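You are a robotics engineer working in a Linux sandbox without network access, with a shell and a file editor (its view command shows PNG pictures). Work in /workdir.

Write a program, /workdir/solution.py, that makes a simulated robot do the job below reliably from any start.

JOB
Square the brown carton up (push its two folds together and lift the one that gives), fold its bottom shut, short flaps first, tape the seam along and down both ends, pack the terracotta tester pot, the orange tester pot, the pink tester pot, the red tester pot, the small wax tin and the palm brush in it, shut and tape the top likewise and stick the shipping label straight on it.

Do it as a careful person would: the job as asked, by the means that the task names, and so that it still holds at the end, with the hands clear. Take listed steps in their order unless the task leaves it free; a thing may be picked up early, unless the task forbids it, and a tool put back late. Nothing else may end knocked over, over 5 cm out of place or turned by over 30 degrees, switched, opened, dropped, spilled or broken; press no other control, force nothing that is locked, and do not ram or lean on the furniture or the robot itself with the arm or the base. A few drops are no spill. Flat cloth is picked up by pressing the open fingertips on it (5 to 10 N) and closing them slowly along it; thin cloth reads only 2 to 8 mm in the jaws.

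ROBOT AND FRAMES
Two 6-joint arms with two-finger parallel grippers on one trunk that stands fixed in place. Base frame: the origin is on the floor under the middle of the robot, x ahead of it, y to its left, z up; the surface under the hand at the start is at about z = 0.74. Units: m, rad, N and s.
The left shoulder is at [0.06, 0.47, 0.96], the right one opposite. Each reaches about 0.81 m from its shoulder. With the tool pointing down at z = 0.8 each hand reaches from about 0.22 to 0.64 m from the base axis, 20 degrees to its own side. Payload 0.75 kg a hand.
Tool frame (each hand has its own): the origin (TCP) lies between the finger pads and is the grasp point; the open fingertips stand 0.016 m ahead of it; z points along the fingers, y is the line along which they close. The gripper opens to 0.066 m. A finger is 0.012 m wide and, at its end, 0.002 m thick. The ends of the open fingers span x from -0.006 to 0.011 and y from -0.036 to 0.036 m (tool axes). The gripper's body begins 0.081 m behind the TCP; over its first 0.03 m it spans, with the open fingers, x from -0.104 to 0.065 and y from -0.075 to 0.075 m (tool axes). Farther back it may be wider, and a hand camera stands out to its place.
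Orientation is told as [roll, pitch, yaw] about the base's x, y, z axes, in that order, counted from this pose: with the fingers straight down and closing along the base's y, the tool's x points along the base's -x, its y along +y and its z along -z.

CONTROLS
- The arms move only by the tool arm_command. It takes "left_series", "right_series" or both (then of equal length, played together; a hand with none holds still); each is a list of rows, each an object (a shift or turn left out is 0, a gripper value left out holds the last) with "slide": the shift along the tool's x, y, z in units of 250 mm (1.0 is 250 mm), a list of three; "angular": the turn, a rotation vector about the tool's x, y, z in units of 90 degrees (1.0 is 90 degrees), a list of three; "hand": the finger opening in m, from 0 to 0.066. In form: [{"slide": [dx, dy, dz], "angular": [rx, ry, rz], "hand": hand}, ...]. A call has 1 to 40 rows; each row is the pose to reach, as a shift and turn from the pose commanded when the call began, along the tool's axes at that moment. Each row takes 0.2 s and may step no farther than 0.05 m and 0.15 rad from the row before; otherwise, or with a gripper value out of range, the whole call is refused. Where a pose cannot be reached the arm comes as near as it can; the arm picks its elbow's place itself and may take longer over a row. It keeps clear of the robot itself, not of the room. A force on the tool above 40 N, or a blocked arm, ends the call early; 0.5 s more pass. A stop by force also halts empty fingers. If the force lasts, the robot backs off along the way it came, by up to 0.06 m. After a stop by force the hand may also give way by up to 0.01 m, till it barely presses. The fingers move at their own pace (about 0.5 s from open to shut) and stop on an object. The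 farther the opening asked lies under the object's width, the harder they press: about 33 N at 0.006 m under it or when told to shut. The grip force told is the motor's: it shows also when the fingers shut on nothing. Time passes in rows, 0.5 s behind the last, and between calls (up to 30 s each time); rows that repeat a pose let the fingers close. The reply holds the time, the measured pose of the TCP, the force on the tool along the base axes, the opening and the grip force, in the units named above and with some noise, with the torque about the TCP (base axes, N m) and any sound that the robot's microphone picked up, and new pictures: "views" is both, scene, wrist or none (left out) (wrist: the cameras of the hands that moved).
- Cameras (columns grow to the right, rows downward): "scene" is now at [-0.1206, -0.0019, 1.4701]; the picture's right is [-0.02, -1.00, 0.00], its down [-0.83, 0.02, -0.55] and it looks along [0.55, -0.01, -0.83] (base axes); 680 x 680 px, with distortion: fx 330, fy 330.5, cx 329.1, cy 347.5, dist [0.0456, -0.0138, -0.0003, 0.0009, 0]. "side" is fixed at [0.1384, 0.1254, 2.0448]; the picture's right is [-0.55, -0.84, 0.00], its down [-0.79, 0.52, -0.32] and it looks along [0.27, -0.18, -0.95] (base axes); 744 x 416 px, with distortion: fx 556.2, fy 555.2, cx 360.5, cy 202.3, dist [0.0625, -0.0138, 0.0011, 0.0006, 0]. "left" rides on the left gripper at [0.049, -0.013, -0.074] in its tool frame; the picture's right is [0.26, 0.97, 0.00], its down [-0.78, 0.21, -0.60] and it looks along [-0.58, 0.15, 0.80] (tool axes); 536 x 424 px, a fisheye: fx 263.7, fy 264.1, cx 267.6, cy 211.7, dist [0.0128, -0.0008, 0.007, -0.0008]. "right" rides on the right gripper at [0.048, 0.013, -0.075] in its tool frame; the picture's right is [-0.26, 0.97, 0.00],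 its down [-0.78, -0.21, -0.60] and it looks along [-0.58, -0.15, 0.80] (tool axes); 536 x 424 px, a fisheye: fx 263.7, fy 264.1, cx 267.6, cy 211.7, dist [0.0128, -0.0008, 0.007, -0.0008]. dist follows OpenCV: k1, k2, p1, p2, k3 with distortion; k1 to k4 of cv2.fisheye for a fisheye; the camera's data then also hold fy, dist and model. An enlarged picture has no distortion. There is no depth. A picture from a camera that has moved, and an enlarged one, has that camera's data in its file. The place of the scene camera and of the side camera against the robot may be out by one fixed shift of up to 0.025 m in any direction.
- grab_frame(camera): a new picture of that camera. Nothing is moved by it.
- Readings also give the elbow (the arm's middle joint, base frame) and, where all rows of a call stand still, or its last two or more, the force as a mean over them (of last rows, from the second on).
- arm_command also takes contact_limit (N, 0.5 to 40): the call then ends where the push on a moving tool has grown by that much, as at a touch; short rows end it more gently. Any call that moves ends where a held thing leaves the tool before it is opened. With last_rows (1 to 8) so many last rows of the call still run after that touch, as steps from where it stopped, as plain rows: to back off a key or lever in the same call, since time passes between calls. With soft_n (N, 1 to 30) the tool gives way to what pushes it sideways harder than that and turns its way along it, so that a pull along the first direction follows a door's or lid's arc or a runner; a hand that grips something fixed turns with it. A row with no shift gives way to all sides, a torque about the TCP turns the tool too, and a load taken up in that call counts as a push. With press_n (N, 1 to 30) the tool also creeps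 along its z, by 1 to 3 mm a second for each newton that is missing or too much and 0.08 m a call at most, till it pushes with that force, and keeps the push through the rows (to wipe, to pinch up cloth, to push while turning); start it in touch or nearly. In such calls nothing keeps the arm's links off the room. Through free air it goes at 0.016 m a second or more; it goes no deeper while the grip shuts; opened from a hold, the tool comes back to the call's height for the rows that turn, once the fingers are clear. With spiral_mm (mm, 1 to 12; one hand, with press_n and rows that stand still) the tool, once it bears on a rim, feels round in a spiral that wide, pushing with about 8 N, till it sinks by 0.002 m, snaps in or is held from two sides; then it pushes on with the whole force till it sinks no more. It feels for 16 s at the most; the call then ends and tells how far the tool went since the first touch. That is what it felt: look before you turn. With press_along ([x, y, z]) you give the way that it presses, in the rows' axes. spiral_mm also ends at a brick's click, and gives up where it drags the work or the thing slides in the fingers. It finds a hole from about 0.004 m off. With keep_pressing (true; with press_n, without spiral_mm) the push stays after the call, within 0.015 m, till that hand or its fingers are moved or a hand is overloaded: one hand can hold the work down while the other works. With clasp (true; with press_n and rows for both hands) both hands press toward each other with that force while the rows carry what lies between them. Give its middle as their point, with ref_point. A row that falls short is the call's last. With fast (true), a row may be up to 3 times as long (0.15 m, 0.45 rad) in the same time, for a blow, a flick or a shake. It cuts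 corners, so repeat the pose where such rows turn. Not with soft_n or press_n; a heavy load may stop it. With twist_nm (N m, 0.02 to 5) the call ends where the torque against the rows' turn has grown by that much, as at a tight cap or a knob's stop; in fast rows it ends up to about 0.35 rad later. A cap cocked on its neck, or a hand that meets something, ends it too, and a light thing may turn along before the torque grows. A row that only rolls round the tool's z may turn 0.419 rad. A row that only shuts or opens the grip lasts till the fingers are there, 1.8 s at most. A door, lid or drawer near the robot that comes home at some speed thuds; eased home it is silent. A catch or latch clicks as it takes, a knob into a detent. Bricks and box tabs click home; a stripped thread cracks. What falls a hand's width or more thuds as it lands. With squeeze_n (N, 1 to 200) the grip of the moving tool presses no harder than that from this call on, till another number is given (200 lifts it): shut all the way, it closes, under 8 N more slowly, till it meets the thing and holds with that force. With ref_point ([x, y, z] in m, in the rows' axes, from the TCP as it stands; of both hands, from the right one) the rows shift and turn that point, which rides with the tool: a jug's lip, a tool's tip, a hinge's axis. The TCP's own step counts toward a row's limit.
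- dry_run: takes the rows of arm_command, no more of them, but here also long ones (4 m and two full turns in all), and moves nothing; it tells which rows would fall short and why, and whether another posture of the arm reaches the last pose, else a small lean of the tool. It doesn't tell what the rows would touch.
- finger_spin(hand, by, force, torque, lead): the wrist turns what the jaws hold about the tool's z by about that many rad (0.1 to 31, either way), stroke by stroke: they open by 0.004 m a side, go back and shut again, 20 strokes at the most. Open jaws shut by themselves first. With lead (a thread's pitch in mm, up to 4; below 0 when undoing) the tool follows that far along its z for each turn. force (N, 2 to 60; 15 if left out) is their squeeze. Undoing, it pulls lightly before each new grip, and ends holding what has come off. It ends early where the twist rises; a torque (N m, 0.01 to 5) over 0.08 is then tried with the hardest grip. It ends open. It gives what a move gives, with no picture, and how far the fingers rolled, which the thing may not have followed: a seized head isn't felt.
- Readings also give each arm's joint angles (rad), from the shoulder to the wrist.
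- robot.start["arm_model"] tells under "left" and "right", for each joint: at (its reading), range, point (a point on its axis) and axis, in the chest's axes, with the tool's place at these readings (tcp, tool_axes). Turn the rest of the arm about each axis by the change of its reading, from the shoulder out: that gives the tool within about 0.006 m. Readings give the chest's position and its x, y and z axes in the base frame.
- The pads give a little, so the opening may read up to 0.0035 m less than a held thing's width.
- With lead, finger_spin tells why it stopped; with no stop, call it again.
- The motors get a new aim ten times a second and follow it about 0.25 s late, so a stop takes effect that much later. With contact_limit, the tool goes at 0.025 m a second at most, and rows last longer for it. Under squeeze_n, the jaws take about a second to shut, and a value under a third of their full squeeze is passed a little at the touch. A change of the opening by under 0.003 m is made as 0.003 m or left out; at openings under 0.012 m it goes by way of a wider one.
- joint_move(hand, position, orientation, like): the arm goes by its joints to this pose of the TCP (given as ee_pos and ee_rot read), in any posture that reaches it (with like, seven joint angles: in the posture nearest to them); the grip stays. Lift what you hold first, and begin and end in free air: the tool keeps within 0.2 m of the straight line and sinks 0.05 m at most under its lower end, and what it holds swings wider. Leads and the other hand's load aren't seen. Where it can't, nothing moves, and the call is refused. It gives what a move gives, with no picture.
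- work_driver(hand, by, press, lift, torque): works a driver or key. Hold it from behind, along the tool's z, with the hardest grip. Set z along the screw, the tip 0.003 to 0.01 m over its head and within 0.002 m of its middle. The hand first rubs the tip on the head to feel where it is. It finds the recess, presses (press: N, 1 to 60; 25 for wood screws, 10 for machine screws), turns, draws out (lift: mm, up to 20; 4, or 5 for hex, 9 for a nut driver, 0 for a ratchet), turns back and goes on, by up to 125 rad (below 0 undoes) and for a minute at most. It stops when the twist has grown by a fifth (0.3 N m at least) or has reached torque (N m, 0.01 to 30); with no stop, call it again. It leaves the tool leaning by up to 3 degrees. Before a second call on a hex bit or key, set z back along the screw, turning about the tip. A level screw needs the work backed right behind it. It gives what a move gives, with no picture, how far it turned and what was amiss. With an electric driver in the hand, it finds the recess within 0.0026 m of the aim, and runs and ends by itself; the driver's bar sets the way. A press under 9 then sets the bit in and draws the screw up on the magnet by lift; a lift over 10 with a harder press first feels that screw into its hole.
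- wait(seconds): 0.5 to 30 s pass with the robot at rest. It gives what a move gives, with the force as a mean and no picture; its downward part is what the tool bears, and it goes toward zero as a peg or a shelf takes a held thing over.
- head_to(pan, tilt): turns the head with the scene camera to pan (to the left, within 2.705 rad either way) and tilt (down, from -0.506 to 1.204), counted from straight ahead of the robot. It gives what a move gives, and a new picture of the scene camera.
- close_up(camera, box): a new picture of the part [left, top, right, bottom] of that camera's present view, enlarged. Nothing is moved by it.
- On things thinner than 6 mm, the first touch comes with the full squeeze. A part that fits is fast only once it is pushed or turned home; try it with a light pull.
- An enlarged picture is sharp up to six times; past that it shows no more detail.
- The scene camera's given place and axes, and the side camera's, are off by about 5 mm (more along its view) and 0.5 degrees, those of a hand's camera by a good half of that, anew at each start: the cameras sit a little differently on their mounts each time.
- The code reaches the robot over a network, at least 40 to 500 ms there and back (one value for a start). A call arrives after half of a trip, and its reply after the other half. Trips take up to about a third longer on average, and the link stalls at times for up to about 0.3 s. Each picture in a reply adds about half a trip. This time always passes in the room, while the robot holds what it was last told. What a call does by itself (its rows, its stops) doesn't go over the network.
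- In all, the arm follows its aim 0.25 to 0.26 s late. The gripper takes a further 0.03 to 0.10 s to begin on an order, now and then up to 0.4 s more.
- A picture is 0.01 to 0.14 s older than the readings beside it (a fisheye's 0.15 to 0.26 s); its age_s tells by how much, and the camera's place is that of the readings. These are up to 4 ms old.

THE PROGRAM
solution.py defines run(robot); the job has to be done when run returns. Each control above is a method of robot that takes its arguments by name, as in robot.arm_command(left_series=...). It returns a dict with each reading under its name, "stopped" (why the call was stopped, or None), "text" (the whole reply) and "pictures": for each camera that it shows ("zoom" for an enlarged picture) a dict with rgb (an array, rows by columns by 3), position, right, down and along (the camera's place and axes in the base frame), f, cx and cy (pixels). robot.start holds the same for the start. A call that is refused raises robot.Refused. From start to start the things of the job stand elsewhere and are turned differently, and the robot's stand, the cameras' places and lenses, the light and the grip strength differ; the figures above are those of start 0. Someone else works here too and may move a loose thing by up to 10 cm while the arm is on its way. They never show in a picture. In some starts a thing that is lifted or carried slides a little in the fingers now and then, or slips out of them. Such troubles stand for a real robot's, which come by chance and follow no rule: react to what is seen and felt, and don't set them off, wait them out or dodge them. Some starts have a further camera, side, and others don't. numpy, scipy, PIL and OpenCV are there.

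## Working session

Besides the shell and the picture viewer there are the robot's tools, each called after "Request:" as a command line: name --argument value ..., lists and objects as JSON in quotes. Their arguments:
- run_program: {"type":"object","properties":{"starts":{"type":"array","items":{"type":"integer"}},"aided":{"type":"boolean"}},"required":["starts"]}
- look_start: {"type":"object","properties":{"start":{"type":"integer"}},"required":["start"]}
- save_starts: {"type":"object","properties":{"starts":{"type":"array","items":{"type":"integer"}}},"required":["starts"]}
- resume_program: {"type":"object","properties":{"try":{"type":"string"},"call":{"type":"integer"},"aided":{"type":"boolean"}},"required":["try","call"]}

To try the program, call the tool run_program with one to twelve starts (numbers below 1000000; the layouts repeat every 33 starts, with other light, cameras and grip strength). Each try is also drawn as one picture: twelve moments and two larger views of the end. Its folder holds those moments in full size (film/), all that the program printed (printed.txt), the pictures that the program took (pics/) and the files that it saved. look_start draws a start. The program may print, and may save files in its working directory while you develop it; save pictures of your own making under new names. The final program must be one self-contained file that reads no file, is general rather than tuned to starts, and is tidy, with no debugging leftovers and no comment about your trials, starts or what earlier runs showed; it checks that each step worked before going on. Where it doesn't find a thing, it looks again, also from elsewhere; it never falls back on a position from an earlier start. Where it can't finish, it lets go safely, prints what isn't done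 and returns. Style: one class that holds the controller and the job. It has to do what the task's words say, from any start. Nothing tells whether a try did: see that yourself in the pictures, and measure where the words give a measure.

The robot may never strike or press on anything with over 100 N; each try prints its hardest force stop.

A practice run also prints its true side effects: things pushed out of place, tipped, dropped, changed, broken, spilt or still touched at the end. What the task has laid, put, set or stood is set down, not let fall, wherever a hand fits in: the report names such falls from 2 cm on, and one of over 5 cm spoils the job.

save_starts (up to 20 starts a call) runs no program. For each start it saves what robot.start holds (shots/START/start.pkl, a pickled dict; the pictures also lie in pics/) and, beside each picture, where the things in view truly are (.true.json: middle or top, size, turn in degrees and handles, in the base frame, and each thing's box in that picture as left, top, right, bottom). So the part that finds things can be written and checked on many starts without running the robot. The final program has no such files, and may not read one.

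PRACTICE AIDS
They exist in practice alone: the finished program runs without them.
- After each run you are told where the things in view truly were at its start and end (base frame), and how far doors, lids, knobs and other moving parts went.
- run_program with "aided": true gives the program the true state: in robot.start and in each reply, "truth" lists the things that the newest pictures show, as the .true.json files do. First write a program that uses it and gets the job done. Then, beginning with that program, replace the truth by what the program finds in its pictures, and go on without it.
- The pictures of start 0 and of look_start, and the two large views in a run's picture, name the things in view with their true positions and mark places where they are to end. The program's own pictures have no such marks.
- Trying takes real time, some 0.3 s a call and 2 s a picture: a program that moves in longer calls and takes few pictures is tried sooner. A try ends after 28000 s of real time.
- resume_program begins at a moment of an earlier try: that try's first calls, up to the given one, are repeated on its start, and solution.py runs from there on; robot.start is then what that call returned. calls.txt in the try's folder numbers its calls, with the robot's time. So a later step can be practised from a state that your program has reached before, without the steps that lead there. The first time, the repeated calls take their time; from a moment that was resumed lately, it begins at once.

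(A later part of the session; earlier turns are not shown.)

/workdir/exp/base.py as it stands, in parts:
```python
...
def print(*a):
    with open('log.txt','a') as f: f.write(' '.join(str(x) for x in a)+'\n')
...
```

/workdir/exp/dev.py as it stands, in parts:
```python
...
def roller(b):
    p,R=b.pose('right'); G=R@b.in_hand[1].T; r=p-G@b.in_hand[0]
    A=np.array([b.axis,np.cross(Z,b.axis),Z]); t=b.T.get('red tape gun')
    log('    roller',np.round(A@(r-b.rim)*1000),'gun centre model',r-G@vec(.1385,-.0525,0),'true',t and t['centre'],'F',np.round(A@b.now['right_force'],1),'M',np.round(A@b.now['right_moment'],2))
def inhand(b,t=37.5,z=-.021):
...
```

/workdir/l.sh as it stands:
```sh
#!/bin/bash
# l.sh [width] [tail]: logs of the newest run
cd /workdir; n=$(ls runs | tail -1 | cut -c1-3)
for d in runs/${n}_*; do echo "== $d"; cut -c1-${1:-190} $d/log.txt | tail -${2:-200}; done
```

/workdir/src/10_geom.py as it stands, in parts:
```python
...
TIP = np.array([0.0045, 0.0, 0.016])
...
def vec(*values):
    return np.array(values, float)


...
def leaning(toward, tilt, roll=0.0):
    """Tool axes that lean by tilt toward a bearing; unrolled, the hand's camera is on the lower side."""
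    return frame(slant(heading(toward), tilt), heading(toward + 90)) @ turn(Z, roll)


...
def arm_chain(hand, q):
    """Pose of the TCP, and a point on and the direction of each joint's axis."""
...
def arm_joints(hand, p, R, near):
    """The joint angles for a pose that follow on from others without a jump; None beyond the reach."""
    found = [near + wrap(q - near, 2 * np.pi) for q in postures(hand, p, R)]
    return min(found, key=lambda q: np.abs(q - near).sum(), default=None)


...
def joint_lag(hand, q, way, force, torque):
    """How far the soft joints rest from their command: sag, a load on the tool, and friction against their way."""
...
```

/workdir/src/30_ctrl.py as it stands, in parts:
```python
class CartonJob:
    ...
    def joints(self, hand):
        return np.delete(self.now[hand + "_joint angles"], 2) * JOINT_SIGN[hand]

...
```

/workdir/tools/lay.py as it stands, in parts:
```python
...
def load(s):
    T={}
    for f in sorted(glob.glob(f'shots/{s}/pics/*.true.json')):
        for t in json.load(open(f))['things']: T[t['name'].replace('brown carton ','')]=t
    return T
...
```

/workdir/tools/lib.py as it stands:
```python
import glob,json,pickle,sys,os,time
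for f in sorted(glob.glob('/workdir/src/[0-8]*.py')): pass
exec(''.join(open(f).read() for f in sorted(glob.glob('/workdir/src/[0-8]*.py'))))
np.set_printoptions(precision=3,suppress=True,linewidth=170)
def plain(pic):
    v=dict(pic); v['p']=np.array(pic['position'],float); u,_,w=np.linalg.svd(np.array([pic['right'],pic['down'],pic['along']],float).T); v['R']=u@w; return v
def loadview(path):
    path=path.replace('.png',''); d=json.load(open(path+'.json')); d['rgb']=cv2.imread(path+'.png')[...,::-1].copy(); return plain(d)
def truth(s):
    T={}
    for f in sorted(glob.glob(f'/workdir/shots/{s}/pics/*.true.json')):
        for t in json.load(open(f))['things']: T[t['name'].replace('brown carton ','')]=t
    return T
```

Request:
resume_program --try "052_start22" --call 130 --aided true

```text
start 22: the program ran to its end; ended at 405 s after 36 calls; force stops 0; side effects: kit gun is still touched; picture: runs/057_start22/film.png
truly, at the start (base frame, m): brown carton middle [0.48, -0.005, 0.742], turned -90.0 degrees; terracotta tester pot middle [0.656, 0.117, 0.766], turned 44.0 degrees; brown carton inside top [0.435, -0.005, 0.823], turned -90.0 degrees; orange tester pot middle [0.316, 0.181, 0.766], turned 121.0 degrees; pink tester pot middle [0.449, 0.139, 0.766], turned -119.0 degrees; red tester pot middle [0.467, 0.268, 0.766], turned -69.0 degrees; small wax tin middle [0.548, 0.328, 0.754], turned -126.0 degrees; palm brush middle [0.35, 0.31, 0.771], turned 65.0 degrees; shipping label middle [0.64, 0.225, 0.815], turned -90.0 degrees; brown carton left bottom flap middle [0.393, 0.025, 0.748], turned to 0.0 degrees (shut 90.0, open 0.0); brown carton front bottom flap middle [0.389, -0.005, 0.742], turned to 0.0 degrees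 (shut 90.0, open 0.0); brown carton left wall middle [0.48, 0.025, 0.748], turned to 2.0 degrees (shut 90.0, open 0.0); brown carton back bottom flap middle [0.389, -0.165, 0.751], turned to 0.0 degrees (shut 90.0, open 0.0); brown carton back wall middle [0.48, -0.165, 0.751], turned to 178.0 degrees (shut 90.0, open 0.0); brown carton left top flap middle [0.567, 0.025, 0.748], turned to 0.0 degrees (shut 90.0, open 0.0); brown carton front top flap middle [0.571, -0.005, 0.742], turned to 0.0 degrees (shut 90.0, open 0.0)
truly, at the end (base frame, m): brown carton middle [0.309, -0.179, 0.871], turned -70.0 degrees; terracotta tester pot middle [0.656, 0.117, 0.766], turned 44.0 degrees; brown carton inside top [0.386, -0.152, 0.916], turned -70.0 degrees; orange tester pot middle [0.316, 0.181, 0.766], turned 121.0 degrees; pink tester pot middle [0.449, 0.139, 0.766], turned -119.0 degrees; red tester pot middle [0.467, 0.268, 0.766], turned -69.0 degrees; small wax tin middle [0.548, 0.328, 0.754], turned -126.0 degrees; palm brush middle [0.35, 0.31, 0.771], turned 65.0 degrees; shipping label middle [0.64, 0.225, 0.815], turned -90.0 degrees; red tape gun middle [0.577, -0.476, 0.99], turned 117.0 degrees; brown carton right wall middle [0.424, -0.257, 0.871], turned to 89.9 degrees (shut 90.0, open 0.0); spindle middle [0.415, -0.665, 0.808], turned -90.0 degrees; cracked spindle middle [0.57, -0.753, 0.818], turned -90.0 degrees; brown carton right bottom flap middle [0.41, -0.219, 0.92], turned to 87.3 degrees (shut 90.0, open 0.0); spindle middle [0.415, -0.725, 0.808], turned -90.0 degrees; spindle middle [0.57, -0.803, 0.818], turned -90.0 degrees
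truly, parts that move: brown carton left bottom flap turns from 90 (shut) to 0 (open) degrees: 0 at the start, 0 to 90 on the way, 87.3 at the end; brown carton front bottom flap turns from 90 (shut) to 0 (open) degrees: 0 at the start, 0 to 90.3 on the way, 52.1 at the end; brown carton left wall turns from 90 (shut) to 0 (open) degrees: 2 at the start, 2 to 89.9 on the way, 89.9 at the end; brown carton back bottom flap turns from 90 (shut) to 0 (open) degrees: 0 at the start, 0 to 90.3 on the way, 52 at the end; brown carton back wall turns from 90 (shut) to 0 (open) degrees: 178 at the start, 90.1 to 178 on the way, 90.1 at the end; brown carton left top flap turns from 90 (shut) to 0 (open) degrees: 0 at the start, 0 to 0 on the way, -0 at the end; brown carton front top flap turns from 90 (shut) to 0 (open) degrees: 0 at the start, -0.8 to 0 on the way, -0.8 at the end; brown carton right wall turns from 90 (shut) to 0 (open) degrees: 89.9 at the start, 89.9 to 89.9 on the way, 89.9 at the end
```

```bash
cd /workdir && ./l.sh 150 | grep -v "^  @" | cut -c1-130 | sed 's/gun centre model/gc/' | tail -70; python3 tools/m.py last -k zoom -c 4 -s 400
```

```text
== runs/057_start22
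#131 t=326 l tip=[0.343 0.044 1.023] d=[-1  0  1] dR=[0 0 0] F=[ 3 -8  0] o=50.3 g=0
#132 t=332 l tip=[0.294 0.42  0.984] d=[-1  0  0] dR=[0 0 0] F=[ 3 -2  1] o=50.3 g=0
#133 t=333 r tip=[ 0.48  -0.436  0.928] d=[ 4  6 -4] dR=[2 0 0] F=[ 0 -1 -9] o=21.7 g=32
#135 t=344 r tip=[ 0.593 -0.481  1.159] d=[ 2 -2  9] dR=[ 5 -1 -1] F=[-11   6  -8] o=21.7 g=33
#136 t=346 r tip=[ 0.58  -0.453  1.086] d=[4 1 5] dR=[ 4 -1 -1] F=[13 -5 -4] o=21.7 g=33
    roller [156.  11. -36.] gc [ 0.554 -0.445  1.044] true [0.558, -0.446, 1.048] F [10.6  8.6 -3.9] M [-0.15 -0.2  
#138 t=347 r tip=[ 0.564 -0.423  1.087] d=[5 1 7] dR=[ 4 -1 -1] F=[11 -4 -3] o=21.7 g=33
    roller [122.  12. -34.] gc [ 0.538 -0.416  1.046] true [0.558, -0.446, 1.048] F [ 8.6  7.9 -2.9] M [-0.12 -0.19 
#139 t=348 r tip=[ 0.564 -0.422  1.118] d=[4 2 7] dR=[ 5 -1 -1] F=[ 0  0 -9] o=21.7 g=33
    roller [121.  12.  -3.] gc [ 0.538 -0.415  1.076] true [0.558, -0.446, 1.048] F [-0.6 -0.  -9.4] M [ 0.17 -0.21 
#140 t=350 r tip=[ 0.558 -0.416  1.152] d=[3 1 8] dR=[ 5 -1 -1] F=[ 1 -1 -9] o=21.7 g=34
    roller [120.  10.  17.] gc [ 0.534 -0.412  1.108] true [0.558, -0.446, 1.048] F [ 1.4  0.5 -8.8] M [ 0.15 -0.16 
#141 t=352 r tip=[ 0.524 -0.363  1.208] d=[-1  1  5] dR=[4 0 0] F=[ 1 -1 -9] o=21.7 g=33
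    roller [100.   6.  25.] gc [ 0.508 -0.373  1.162] true [0.558, -0.446, 1.048] F [ 1.2  0.1 -8.9] M [-0.05 -0.02 
#142 t=353 r tip=[ 0.505 -0.329  1.208] d=[0 1 6] dR=[3 0 0] F=[11 -1  2] o=21.7 g=33
    roller [62.  5. 25.] gc [ 0.488 -0.339  1.163] true [0.558, -0.446, 1.048] F [6.4 8.7 1.6] M [-0.01 -0.02  0.18]
#143 t=354 r tip=[ 0.484 -0.293  1.214] d=[ 0 -1  3] dR=[3 0 0] F=[9 0 2] o=21.7 g=32
    roller [34.  4. 21.] gc [ 0.469 -0.307  1.168] true [0.471, -0.307, 1.173] F [4.  8.  1.6] M [-0.09 -0.03  0.16]
#145 t=356 r tip=[ 0.482 -0.294  1.233] d=[-1 -2  3] dR=[3 0 0] F=[ -7  -2 -12] o=21.7 g=33
    roller [34.  3. 40.] gc [ 0.467 -0.307  1.188] true [0.471, -0.307, 1.173] F [ -2.2  -7.3 -12. ] M [ 0.22 -0.07 
#146 t=364 r tip=[ 0.426 -0.197  1.259] d=[  4 -11   7] dR=[ 0 -2 -1] F=[ -5  -6 -12] o=21.7 g=33
flip True [ 0.923 -0.145  1.353 -0.698  1.093 -2.873]
    roller [54.  3. 41.] gc [ 0.425 -0.237  1.229] true [0.425, -0.233, 1.231] F [  2.7  -7.2 -12.5] M [0.2  0.15 0.
#148 t=366 r tip=[ 0.427 -0.196  1.24 ] d=[ 5 -9  8] dR=[ 0 -2 -1] F=[5 8 4] o=21.7 g=33
    roller [52.  4. 22.] gc [ 0.426 -0.235  1.21 ] true [0.425, -0.233, 1.231] F [-4.5  8.6  3.5] M [-0.18  0.14 -0.
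#149 t=367 r tip=[ 0.391 -0.136  1.234] d=[  4 -10  10] dR=[ 0 -3 -1] F=[ -2  -8 -11] o=21.7 g=33
    roller [16.  4. 25.] gc [ 0.393 -0.18   1.211] true [0.425, -0.233, 1.231] F [  5.9  -6.2 -10.7] M [-0.09  0.22 
#150 t=369 r tip=[ 0.351 -0.065  1.226] d=[ 4 -7 16] dR=[ 0 -3  0] F=[-1 -6 -7] o=21.7 g=33
    roller [-38.   6.  31.] gc [ 0.355 -0.112  1.21 ] true [0.425, -0.233, 1.231] F [ 4.7 -3.4 -7.1] M [-0.13  0.38 
#151 t=371 r tip=[ 0.293 -0.031  1.212] d=[ 3 -5 20] dR=[ 1 -4  0] F=[ 2 10  0] o=21.7 g=34
    roller [-69.   7.  37.] gc [ 0.306 -0.079  1.203] true [0.302, -0.076, 1.203] F [-6.7  7.9 -0.5] M [-0.06  0.48 
#153 t=372 r tip=[ 0.276 -0.008  1.196] d=[ 6 -5 18] dR=[ 0 -4  0] F=[  1 -12  -8] o=21.7 g=33
    roller [-97.   8.  21.] gc [ 0.289 -0.055  1.187] true [0.302, -0.076, 1.203] F [10.1 -7.4 -8.4] M [-0.12  0.28 
#154 t=374 r tip=[0.231 0.023 1.202] d=[ 6 -5 17] dR=[ 1 -3 -1] F=[  2 -12 -10] o=21.7 g=33
    roller [-178.   10.  118.] gc [ 0.241 -0.021  1.182] true [0.302, -0.076, 1.203] F [ 10.3  -6.7 -10.5] M [0.14 0
#155 t=376 r tip=[0.212 0.051 1.088] d=[ 5  2 18] dR=[ 1 -4  1] F=[0 3 0] o=21.7 g=33
    roller [-184.   15.   20.] gc [0.225 0.005 1.075] true [0.302, -0.076, 1.203] F [-1.9  2.1  0.4] M [-0.12  0.26 
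#156 t=378 r tip=[0.204 0.062 1.051] d=[ 5  3 21] dR=[ 1 -4  1] F=[ 1  0 -1] o=21.7 g=33
    roller [-186.   16.   -8.] gc [0.218 0.015 1.041] true [0.213, 0.015, 1.04] F [ 0.6  0.8 -1.1] M [-0.17  0.33  0
#158 t=380 r tip=[0.231 0.029 1.073] d=[ 7  2 17] dR=[ 1 -4  1] F=[-1 13 -4] o=21.7 g=33
    roller [-181.   16.  -11.] gc [ 0.243 -0.015  1.053] true [0.213, 0.015, 1.04] F [-10.6   7.   -3.7] M [ 0.09  0
#159 t=382 r tip=[ 0.252 -0.003  1.241] d=[ 8 -8 16] dR=[ 1 -4 -1] F=[  0 -13 -13] o=21.7 g=33
    roller [-144.    9.  157.] gc [ 0.263 -0.047  1.221] true [0.213, 0.015, 1.04] F [  9.5  -8.3 -12.6] M [0.2  0.2
#160 t=386 r tip=[ 0.428 -0.198  1.266] d=[  6 -11   6] dR=[ 0 -2 -1] F=[-1  2 -9] o=21.7 g=34
    roller [ 56.   4. 166.] gc [ 0.427 -0.238  1.236] true [0.213, 0.015, 1.04] F [-2.1  0.5 -9.3] M [-0.07  0.13 -0
#161 t=395 r tip=[ 0.482 -0.293  1.243] d=[-1 -1  4] dR=[3 0 0] F=[ -9  -3 -12] o=21.7 g=33
flip True [ 0.201 -0.157  1.422 -2.635 -1.103 -0.197]
    roller [ 34.   2. 168.] gc [ 0.467 -0.308  1.198] true [0.213, 0.015, 1.04] F [ -1.9  -9.2 -12. ] M [ 0.18 -0.07
#162 t=399 r tip=[ 0.59  -0.481  1.182] d=[-2 -1  6] dR=[ 4 -1  0] F=[-12   5  -9] o=21.7 g=33
    roller [194.   3. 163.] gc [ 0.567 -0.478  1.138] true [0.213, 0.015, 1.04] F [-10.4  -8.2  -9.3] M [-0.04 -0.41
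#163 t=402 r tip=[ 0.612 -0.504  0.999] d=[6 2 6] dR=[ 4 -1 -1] F=[1 0 0] o=21.7 g=33
    roller [217.  13.  -7.] gc [ 0.586 -0.497  0.957] true [0.59, -0.496, 0.96] F [ 0.8  1.2 -0.2] M [-0.12 -0.16  0
#165 t=404 r tip=[ 0.602 -0.487  0.965] d=[6 1 2] dR=[ 4  0 -2] F=[12 -5 -7] o=21.7 g=32
    roller [197.  13. -39.] gc [ 0.576 -0.48   0.923] true [0.59, -0.496, 0.96] F [ 9.8  7.8 -6.9] M [-0.13 -0.14  0
#166 t=405 r tip=[ 0.597 -0.481  1.03 ] d=[5 0 4] dR=[ 4 -1 -1] F=[ 0  0 -9] o=21.7 g=33
    roller [197.  13.  12.] gc [ 0.573 -0.477  0.986] true [0.59, -0.496, 0.96] F [ 0.1 -0.4 -9.4] M [ 0.12 -0.2  -0
runs/057_start22 7
```

View /workdir/tmp/m.png

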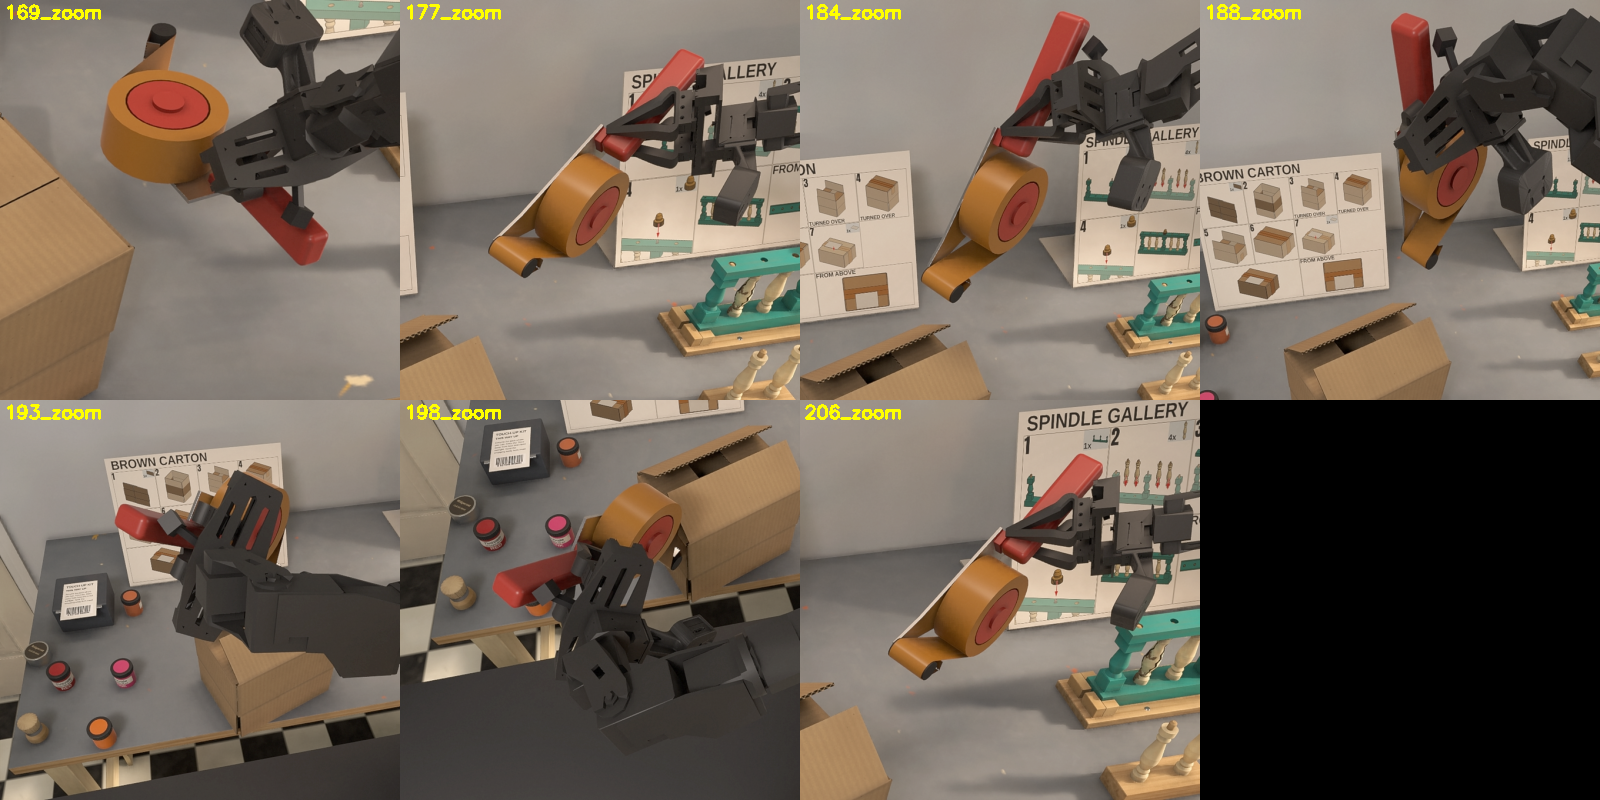

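```bash
cd /workdir && cat > tools/lagfit.py <<'E'
import sys; sys.path.insert(0,'/workdir/tools')
from lib import *
D=[]
for d in sys.argv[1:]:
  for dd in glob.glob(f'runs/{int(d):03d}_*'):
    with open(dd+'/joints.pk','rb') as f:
        while True:
            try: r=pickle.load(f)
            except EOFError: break
            if r[1] and r[2] is not None and np.abs(r[7]).max()==0 and r[8]: D.append(r)
Rg=leaning(0,37.5); IH=vec(-.178,.031,-.021)-Rg@TIP
def pred(r,x):
    h,_,qc,qr,way=r[:5]; p,R=arm_chain(h,qr)[:2]; c=Rg.T@(vec(x[1],x[2],x[3])-IH)
    return joint_lag(h,qr,way,-x[0]*Z,np.cross(R@(c-TIP),-x[0]*Z))
for r in D: print(np.round(r[3],2),np.round((r[3]-r[2])*1000).astype(int),np.round((r[3]-r[2]-pred(r,[0,0,0,0]))*1000).astype(int),np.round(pred(r,[3.5,-.12,.05,0])*1000-1000*pred(r,[0,0,0,0])).astype(int))
f=lambda x:np.concatenate([(r[3]-r[2]-pred(r,x))*1000*vec(.5,1,1,.5,.7,.4) for r in D])
s=least_squares(f,[3,-.12,.05,0],loss='soft_l1',f_scale=2,x_scale=[1,.02,.02,.02]); print(s.x,np.round(np.std(f(s.x).reshape(-1,6),0)/vec(.5,1,1,.5,.7,.4),1))
E
python3 tools/lagfit.py 57
```

```text
[ 0.08 -0.02  2.1   0.08  0.52 -0.22] [ -5  45  28  47 -12 -39] [  0  21  10  45 -11 -34] [  0   6   7 -11  15  -4]
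[-0.37  0.39  1.16 -2.   -1.51 -0.46] [-10  16  45   8   7 -19] [-15  10  27  21   3 -23] [  0   6   4 -66   0 -12]
[-0.32  0.33  1.48 -1.97 -1.37 -0.69] [-12  47  21  -1  -3 -19] [ -7  18  19  16  -1 -24] [  0   6   4 -65   5 -12]
[-0.26  0.25  1.6  -1.96 -1.31 -0.71] [-11  45  15  -3  -2 -16] [ -6  18  14  14   0 -21] [  0   5   4 -64   5 -12]
[-0.26  0.22  1.54 -1.97 -1.34 -0.62] [-11  45  39  10   4 -29] [ -6  17  21  22   0 -25] [  0   5   4 -66   3 -12]
[-0.24  0.17  1.47 -2.05 -1.33 -0.55] [-16  41  38   9  -3 -24] [-11  14  20  21   0 -19] [  0   6   5 -64   1 -10]
[-0.05 -0.04  1.44 -2.37 -1.18 -0.45] [-25  25  49  26  -4 -25] [-20   1  29  34   0 -20] [  0   6   6 -44  -7  -4]
[ 0.05 -0.11  1.51 -2.43 -1.11 -0.38] [-24  27  21  22 -12 -25] [-19   4  18  29  -7 -21] [  0   6   6 -40  -8  -3]
[ 0.2  -0.18  1.55 -2.6  -1.02 -0.27] [-30  23  29  40  -4 -39] [-25   1  26  45   1 -34] [  0   6   6 -29 -11  -1]
[ 0.2  -0.17  1.47 -2.63 -1.07 -0.21] [-27  -3  57  30  11 -25] [-22  -8  36  34   9 -20] [  0   6   6 -28 -11  -1]
[ 0.92 -0.14  1.35 -0.7   1.09 -2.87] [ -9 -11  47  15 -10  23] [-14 -15  27   9  -9  18] [ 0  5  6 48 12 12]
[ 0.92 -0.16  1.44 -0.7   1.03 -2.84] [-14  13  18  38  -3  -1] [-19 -10  14  27  -9   3] [ 0  5  6 48 11 12]
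[ 1.18 -0.04  1.37 -1.    1.19 -2.69] [-12 -15  50  24 -10  18] [ -7 -19  30   9  -9  23] [ 0  5  5 65  7 15]
[ 1.38  0.18  1.17 -1.19  1.38 -2.67] [-4 -6 32 28 -4 22] [  1 -12  13  11  -2  18] [ 0  5  5 73  5 17]
[ 1.54  0.16  1.3  -1.31  1.35 -2.7 ] [-3 13  9 27  3 21] [  2 -14   7   9  -2  16] [ 0  5  5 78  2 18]
[ 1.58  0.24  1.25 -1.33  1.39 -2.66] [-7 -2 29 23 -3 13] [-2 -8 11  5  0 18] [ 0  6  4 78  2 18]
[ 1.66  0.3   1.05 -1.18  1.44 -2.56] [-4  0 26 12 -2  8] [ 1 -6  8 -1  0 13] [ 0  6  4 71  4 16]
[ 1.71  0.44  1.28 -1.32  1.38 -2.33] [-6  6  1 23 -1 10] [-1 -1 -1  4 -5 14] [ 0  6  4 75 -3 17]
[ 1.73  0.53  1.28 -1.37  1.4  -2.29] [-8  2  5 22 -8 12] [-3 -6 -3  3 -5 16] [ 0  6  4 75 -6 18]
[ 1.65  0.31  1.48 -1.26  1.22 -2.17] [ 2 25  5 12  0  5] [-3 -4  3  0 -4 10] [ 0  6  5 71 -4 16]
[ 1.61  0.24  1.   -1.16  1.46 -2.67] [ 2 -9 43  8 -9 23] [ -3 -15  25  -4  -7  19] [ 0  6  4 69  6 16]
[ 0.92 -0.13  1.31 -0.68  1.12 -2.9 ] [-16  11  45  22  -6   9] [-21 -12  25  15 -12   4] [ 0  5  6 48 12 13]
[ 0.2  -0.16  1.42 -2.64 -1.1  -0.2 ] [-30   0  45  31  -1 -28] [-25  -4  25  36  -3 -23] [  0   6   6 -28 -11  -1]
[-0.36  0.37  1.06 -2.08 -1.52 -0.42] [-11   6  58  -8   4 -32] [-16   0  40   9   0 -28] [  0   6   4 -63  -2 -10]
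[-0.39  0.58  1.38 -1.96 -1.39 -0.86] [  3  26  10  -8   2 -12] [ -2  19   8   9   4 -17] [  0   6   4 -61   8 -12]
[-0.37  0.57  1.5  -1.93 -1.33 -0.96] [ -8  55  10  -4   1 -12] [ -3  24   9  12   2 -17] [  0   6   4 -58   9 -12]
[-0.35  0.44  1.48 -1.99 -1.33 -0.86] [-12  55  31   7  -1 -26] [ -7  25  14  19   0 -21] [  0   6   4 -60   6 -10]
[ 8.848 -0.285  0.045  0.177] [ 8.6 12.4 10.6 13.   4.3  7.9]
```

```bash
cd /workdir && cat >> tools/lagfit.py <<'E'
def f2(x):
    out=[]
    for r in D:
        p,R=r[9]; T=Rotation.from_rotvec(x[4:7]).as_matrix(); c=vec(.45,-.4,.8)
        qc=arm_joints(r[0],T@(p-c)+c+x[7:10],T@R,r[2])
        out.append((r[3]-qc-pred(r,x))*1000*vec(.5,1,1,.5,.7,.4))
    return np.concatenate(out)
s=least_squares(f2,[3,-.12,.05,0,0,0,0,0,0,0],loss='soft_l1',f_scale=2,x_scale=[1,.02,.02,.02]+[.01]*6); print(s.x,np.round(np.std(f2(s.x).reshape(-1,6),0)/vec(.5,1,1,.5,.7,.4),1))
E
python3 tools/lagfit.py 57 | tail -1; grep -n "UNTW\|reach\|short" runs/05[12]_start22/log.txt | cut -c1-200; tail -12 runs/052_start22/log.txt | cut -c1-150; sed -n 108,131p runs/052_start22/calls.txt | cut -c1-150
```

```text
[ 4.765 -0.282  0.031  0.129  0.027 -0.005 -0.002  0.003  0.007 -0.002] [2.9 3.9 4.9 4.9 5.  4.3]
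runs/052_start22/log.txt:23:UNTWIST right [ 0.031  0.419  2.246 -1.029 -0.083  0.904] [ 0.068  0.417  2.25   1.983  0.14  -2.161]
   gun in tool [-46.6  18.    8.1] tilt 5 yaw 10.0
#131 t=326 r tip=[ 0.482 -0.431  0.761] d=[ 6 11  7] dR=[ 4 -2  1] F=[-2  1  1] o=21.9 g=33
UNTWIST right [ 0.031  0.419  2.246 -1.029 -0.083  0.904] [ 0.068  0.417  2.25   1.983  0.14  -2.161]
Traceback (most recent call last):
  File "solution.py", line 871, in run
  File "solution.py", line 943, in script
  File "solution.py", line 556, in swing
  File "solution.py", line 861, in untwist
  File "solution.py", line 562, in untwist
  File "solution.py", line 845, in call
  File "solution.py", line 405, in call
Refused: it found no way there; nothing moved
108 265.0 s arm_command
109 265.1 s close_up
110 265.4 s close_up
111 271.1 s arm_command
112 271.3 s close_up
113 274.1 s arm_command
114 274.2 s grab_frame
115 276.4 s arm_command
116 276.5 s grab_frame
117 281.5 s arm_command
118 281.6 s grab_frame
119 286.6 s arm_command
120 286.7 s close_up
121 288.9 s arm_command
122 291.3 s arm_command
123 292.7 s arm_command
124 293.7 s arm_command
125 295.2 s arm_command
126 295.4 s close_up
127 300.5 s arm_command
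128 300.6 s close_up
129 321.4 s wait
130 321.5 s close_up
131 326.1 s arm_command
```

```bash
cd /workdir && grep " r tip" runs/051_start22/log.txt | cut -c1-120; grep -v " tip=\|^  @" runs/051_start22/log.txt | cut -c1-200 | head; echo; grep " r tip" runs/052_start22/log.txt | cut -c1-120; cat exp/e36.py 2>/dev/null | head -30; tail -22 runs/052_start22/solution.py
```

```text
#108 t=265 r tip=[ 0.419 -0.241  1.005] d=[ 2 -2  1] dR=[1 0 0] F=[-2 -1 -5] o=65.5 g=0
#111 t=271 r tip=[ 0.476 -0.433  0.888] d=[ 1  3 -2] dR=[ 1  0 -1] F=[ 8  2 -2] o=49.6 g=0
#113 t=272 r tip=[ 0.462 -0.434  0.806] d=[ 1  3 -2] dR=[1 0 0] F=[2 0 3] o=49.6 g=0
#115 t=274 r tip=[ 0.475 -0.429  0.747] d=[ 0  6 -3] dR=[1 0 0] F=[-6 -1  3] o=49.6 g=0
#117 t=276 r tip=[ 0.476 -0.429  0.747] d=[ 1  6 -3] dR=[1 0 0] F=[-6 -1  3] o=21.9 g=33
#119 t=279 r tip=[ 0.478 -0.429  0.907] d=[ 3  6 -3] dR=[ 2 -1  0] F=[  0   1 -11] o=21.7 g=33
#122 t=288 r tip=[ 0.514 -0.414  1.109] d=[4 2 9] dR=[ 4 -1 -1] F=[ 9  0 -4] o=21.7 g=33
#124 t=289 r tip=[ 0.491 -0.375  1.039] d=[2 1 8] dR=[ 4 -1 -1] F=[ 2  0 -1] o=21.7 g=33
  box [ 0.388 -0.153  0.922] -68.8 moved [0. 0. 0.] n 4
    roller [362. 153. -51.] gun centre model [ 0.522 -0.41   0.913] true [0.514, -0.405, 0.886] F [ -0.6   0.7 -11.1] M [-0.16 -0.09  0.04]
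    roller [180.  14.  35.] gun centre model [ 0.497 -0.413  1.065] true [0.532, -0.408, 1.063] F [ 3.3  8.  -3.7] M [-0.24 -0.28  0.05]
  box [ 0.383 -0.15   0.923] -68.8 moved [-5. -4.  1.] n 3
    roller [141.  11. -36.] gun centre model [ 0.474 -0.374  0.995] true [0.509, -0.368, 0.993] F [ 1.   2.1 -0.7] M [-0.23 -0.12  0.06]

#111 t=271 r tip=[ 0.276 -0.518  0.979] d=[ 0  2 -5] dR=[1 0 0] F=[6 1 2] o=65.5 g=0
#113 t=274 r tip=[ 0.499 -0.419  0.897] d=[-1  1 -3] dR=[2 0 0] F=[-10  -2   0] o=65.5 g=0
#115 t=276 r tip=[ 0.598 -0.439  0.856] d=[-2  1 -4] dR=[1 0 0] F=[-14  -2   0] o=65.5 g=0
#117 t=282 r tip=[ 0.561 -0.498  0.835] d=[ 1  2 -5] dR=[ 1  0 -1] F=[11 -2 -4] o=65.5 g=0
#119 t=287 r tip=[ 0.421 -0.498  0.916] d=[ 1  2 -4] dR=[ 1 -1  0] F=[ 8 -2  1] o=65.5 g=0
#121 t=289 r tip=[ 0.478 -0.437  0.83 ] d=[ 1  5 -2] dR=[1 0 0] F=[2 0 4] o=49.6 g=0
#122 t=291 r tip=[ 0.477 -0.436  0.78 ] d=[ 1  6 -2] dR=[1 0 0] F=[ 1 -1  1] o=49.6 g=0
#123 t=293 r tip=[ 0.476 -0.435  0.75 ] d=[ 0  7 -2] dR=[1 0 0] F=[-2 -1  3] o=49.6 g=0
#124 t=294 r tip=[ 0.477 -0.44   0.75 ] d=[ 1  2 -2] dR=[1 0 1] F=[ 2  1 -2] o=49.6 g=0
#125 t=295 r tip=[ 0.476 -0.44   0.749] d=[ 0  3 -3] dR=[1 0 1] F=[ 1  1 -1] o=21.9 g=33
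#127 t=300 r tip=[ 0.479 -0.441  0.812] d=[3 1 0] dR=[ 2 -1  0] F=[ 2  1 -8] o=21.7 g=33
#131 t=326 r tip=[ 0.482 -0.431  0.761] d=[ 6 11  7] dR=[ 4 -2  1] F=[-2  1  1] o=21.9 g=33
def script(b):
    b.watch=(vec(.40,-.22,.92),.5); self=b
    b.zoom(*b.watch); setbox(b)
    b.hold_seam(); b.zoom(vec(.45,-.4,.8),.4); truegun(b); b.watch=(vec(.45,-.4,.85),.5)
    b.take_gun(); roller(b)
    b.watch=(vec(.42,-.28,.95),.45)
    b.swing({'right':[b.gun_at(.19,.02,20),b.gun_at(.13,-.05,20),b.gun_at(0,.02,0),b.gun_at(-.05,.02,-20)]}); roller(b); setbox(b)
    b.follow({'right':[b.gun_at(.15,-.05,20)]}); roller(b)
    b.swing({'right':[PARKED['right']]},OPEN)
    V.append(b.zoom(*W)); log(b.T.get('red tape gun'))
    for goal in (tipped(vec(.50,-.42,.9),leaning(10,0)),tipped(vec(.60,-.44,.86),leaning(10,0)),tipped(vec(.56,-.50,.84),leaning(70,30))):
        b.swing({'right':[goal]}); V.append(b.look('right'))
    pickle.dump(V,open('V.pk','wb'))
    for t,z in ((30,.752),(38,.758),(43,.764)):
        b.swing({'right':[tipped(vec(.42,-.5,.92),leaning(0,20))]},OPEN)
        b.zoom(*W); truegun(b)
        roller,G=b.gun; R=G@leaning(0,t); tips=roller+G@vec(-.182,.032,z-GUN_LEVEL)
        b.swing({'right':[tipped(tips+.08*Z,R)]},.05)
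        b.swing({'right':[tipped(tips+.03*Z,R)]},.05)
        b.follow({'right':[tipped(tips,R)]},speed=.06); b.make_up('right')
        b.grip('right',0.0); b.zoom(*W); rel(b); log(b.joints('right'))
        b.carried['right']=(4.0,R.T@G@(GUN_CENTRE-GUN_GRIP)+TIP,TIP)
        b.swing({'right':[tipped(tips+.06*Z,R)]},speed=.05); b.zoom(*W); rel(b)
        b.call('wait',seconds=20); b.zoom(*W); rel(b)
        b.swing({'right':[tipped(tips+.002*Z,R)]},speed=.05); b.carried['right']=EMPTY; b.ease('right')
        b.grip('right',.05); b.swing({'right':[tipped(tips+.08*Z,R)]},.05)
def rel(b):
    t=b.T.get('red tape gun')
    if not t: return
    p,R=b.pose('right'); log('   gun in tool',np.round(R.T@(vec(*t['centre'])-p-R@TIP)*1000,1),'tilt',t['tilt'],'yaw',t['yaw'])
```

```bash
cd /workdir && cat >> tools/lagfit.py <<'E'
g=lambda y:f2(np.r_[y[0],-.12,.05,0,y[1:]])
s=least_squares(g,[3,0,0,0,0,0,0],loss='soft_l1',f_scale=2,x_scale=[1]+[.01]*6); print(s.x,np.round(np.std(g(s.x).reshape(-1,6),0)/vec(.5,1,1,.5,.7,.4),1))
y=s.x.copy(); y[0]=0; r0=g(y).reshape(-1,6)/vec(.5,1,1,.5,.7,.4); y[0]=1; r1=r0-g(y).reshape(-1,6)/vec(.5,1,1,.5,.7,.4)
for j in range(1,6):
    A=np.c_[r1[:,j],[r[4][j] for r in D],np.ones(len(D))]; x=np.linalg.lstsq(A,r0[:,j],rcond=None)[0]; print(j+1,x,np.std(A@x-r0[:,j]))
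E
python3 tools/lagfit.py 57 | tail -6
```

```text
[ 0.309  0.021  0.004 -0.002 -0.     0.005 -0.006] [4.  3.9 4.8 5.4 6.7 4.3]
2 [ 18.492  -1.695 -26.127] 3.2643023635581327
3 [ 2.553 -2.228 -2.47 ] 4.149715919235506
4 [ 0.183 -4.086 -2.341] 3.155727764702814
5 [ 2.878 -0.822 -0.49 ] 4.071604641022318
6 [ 0.469 -0.651  0.125] 4.230877643102809
```

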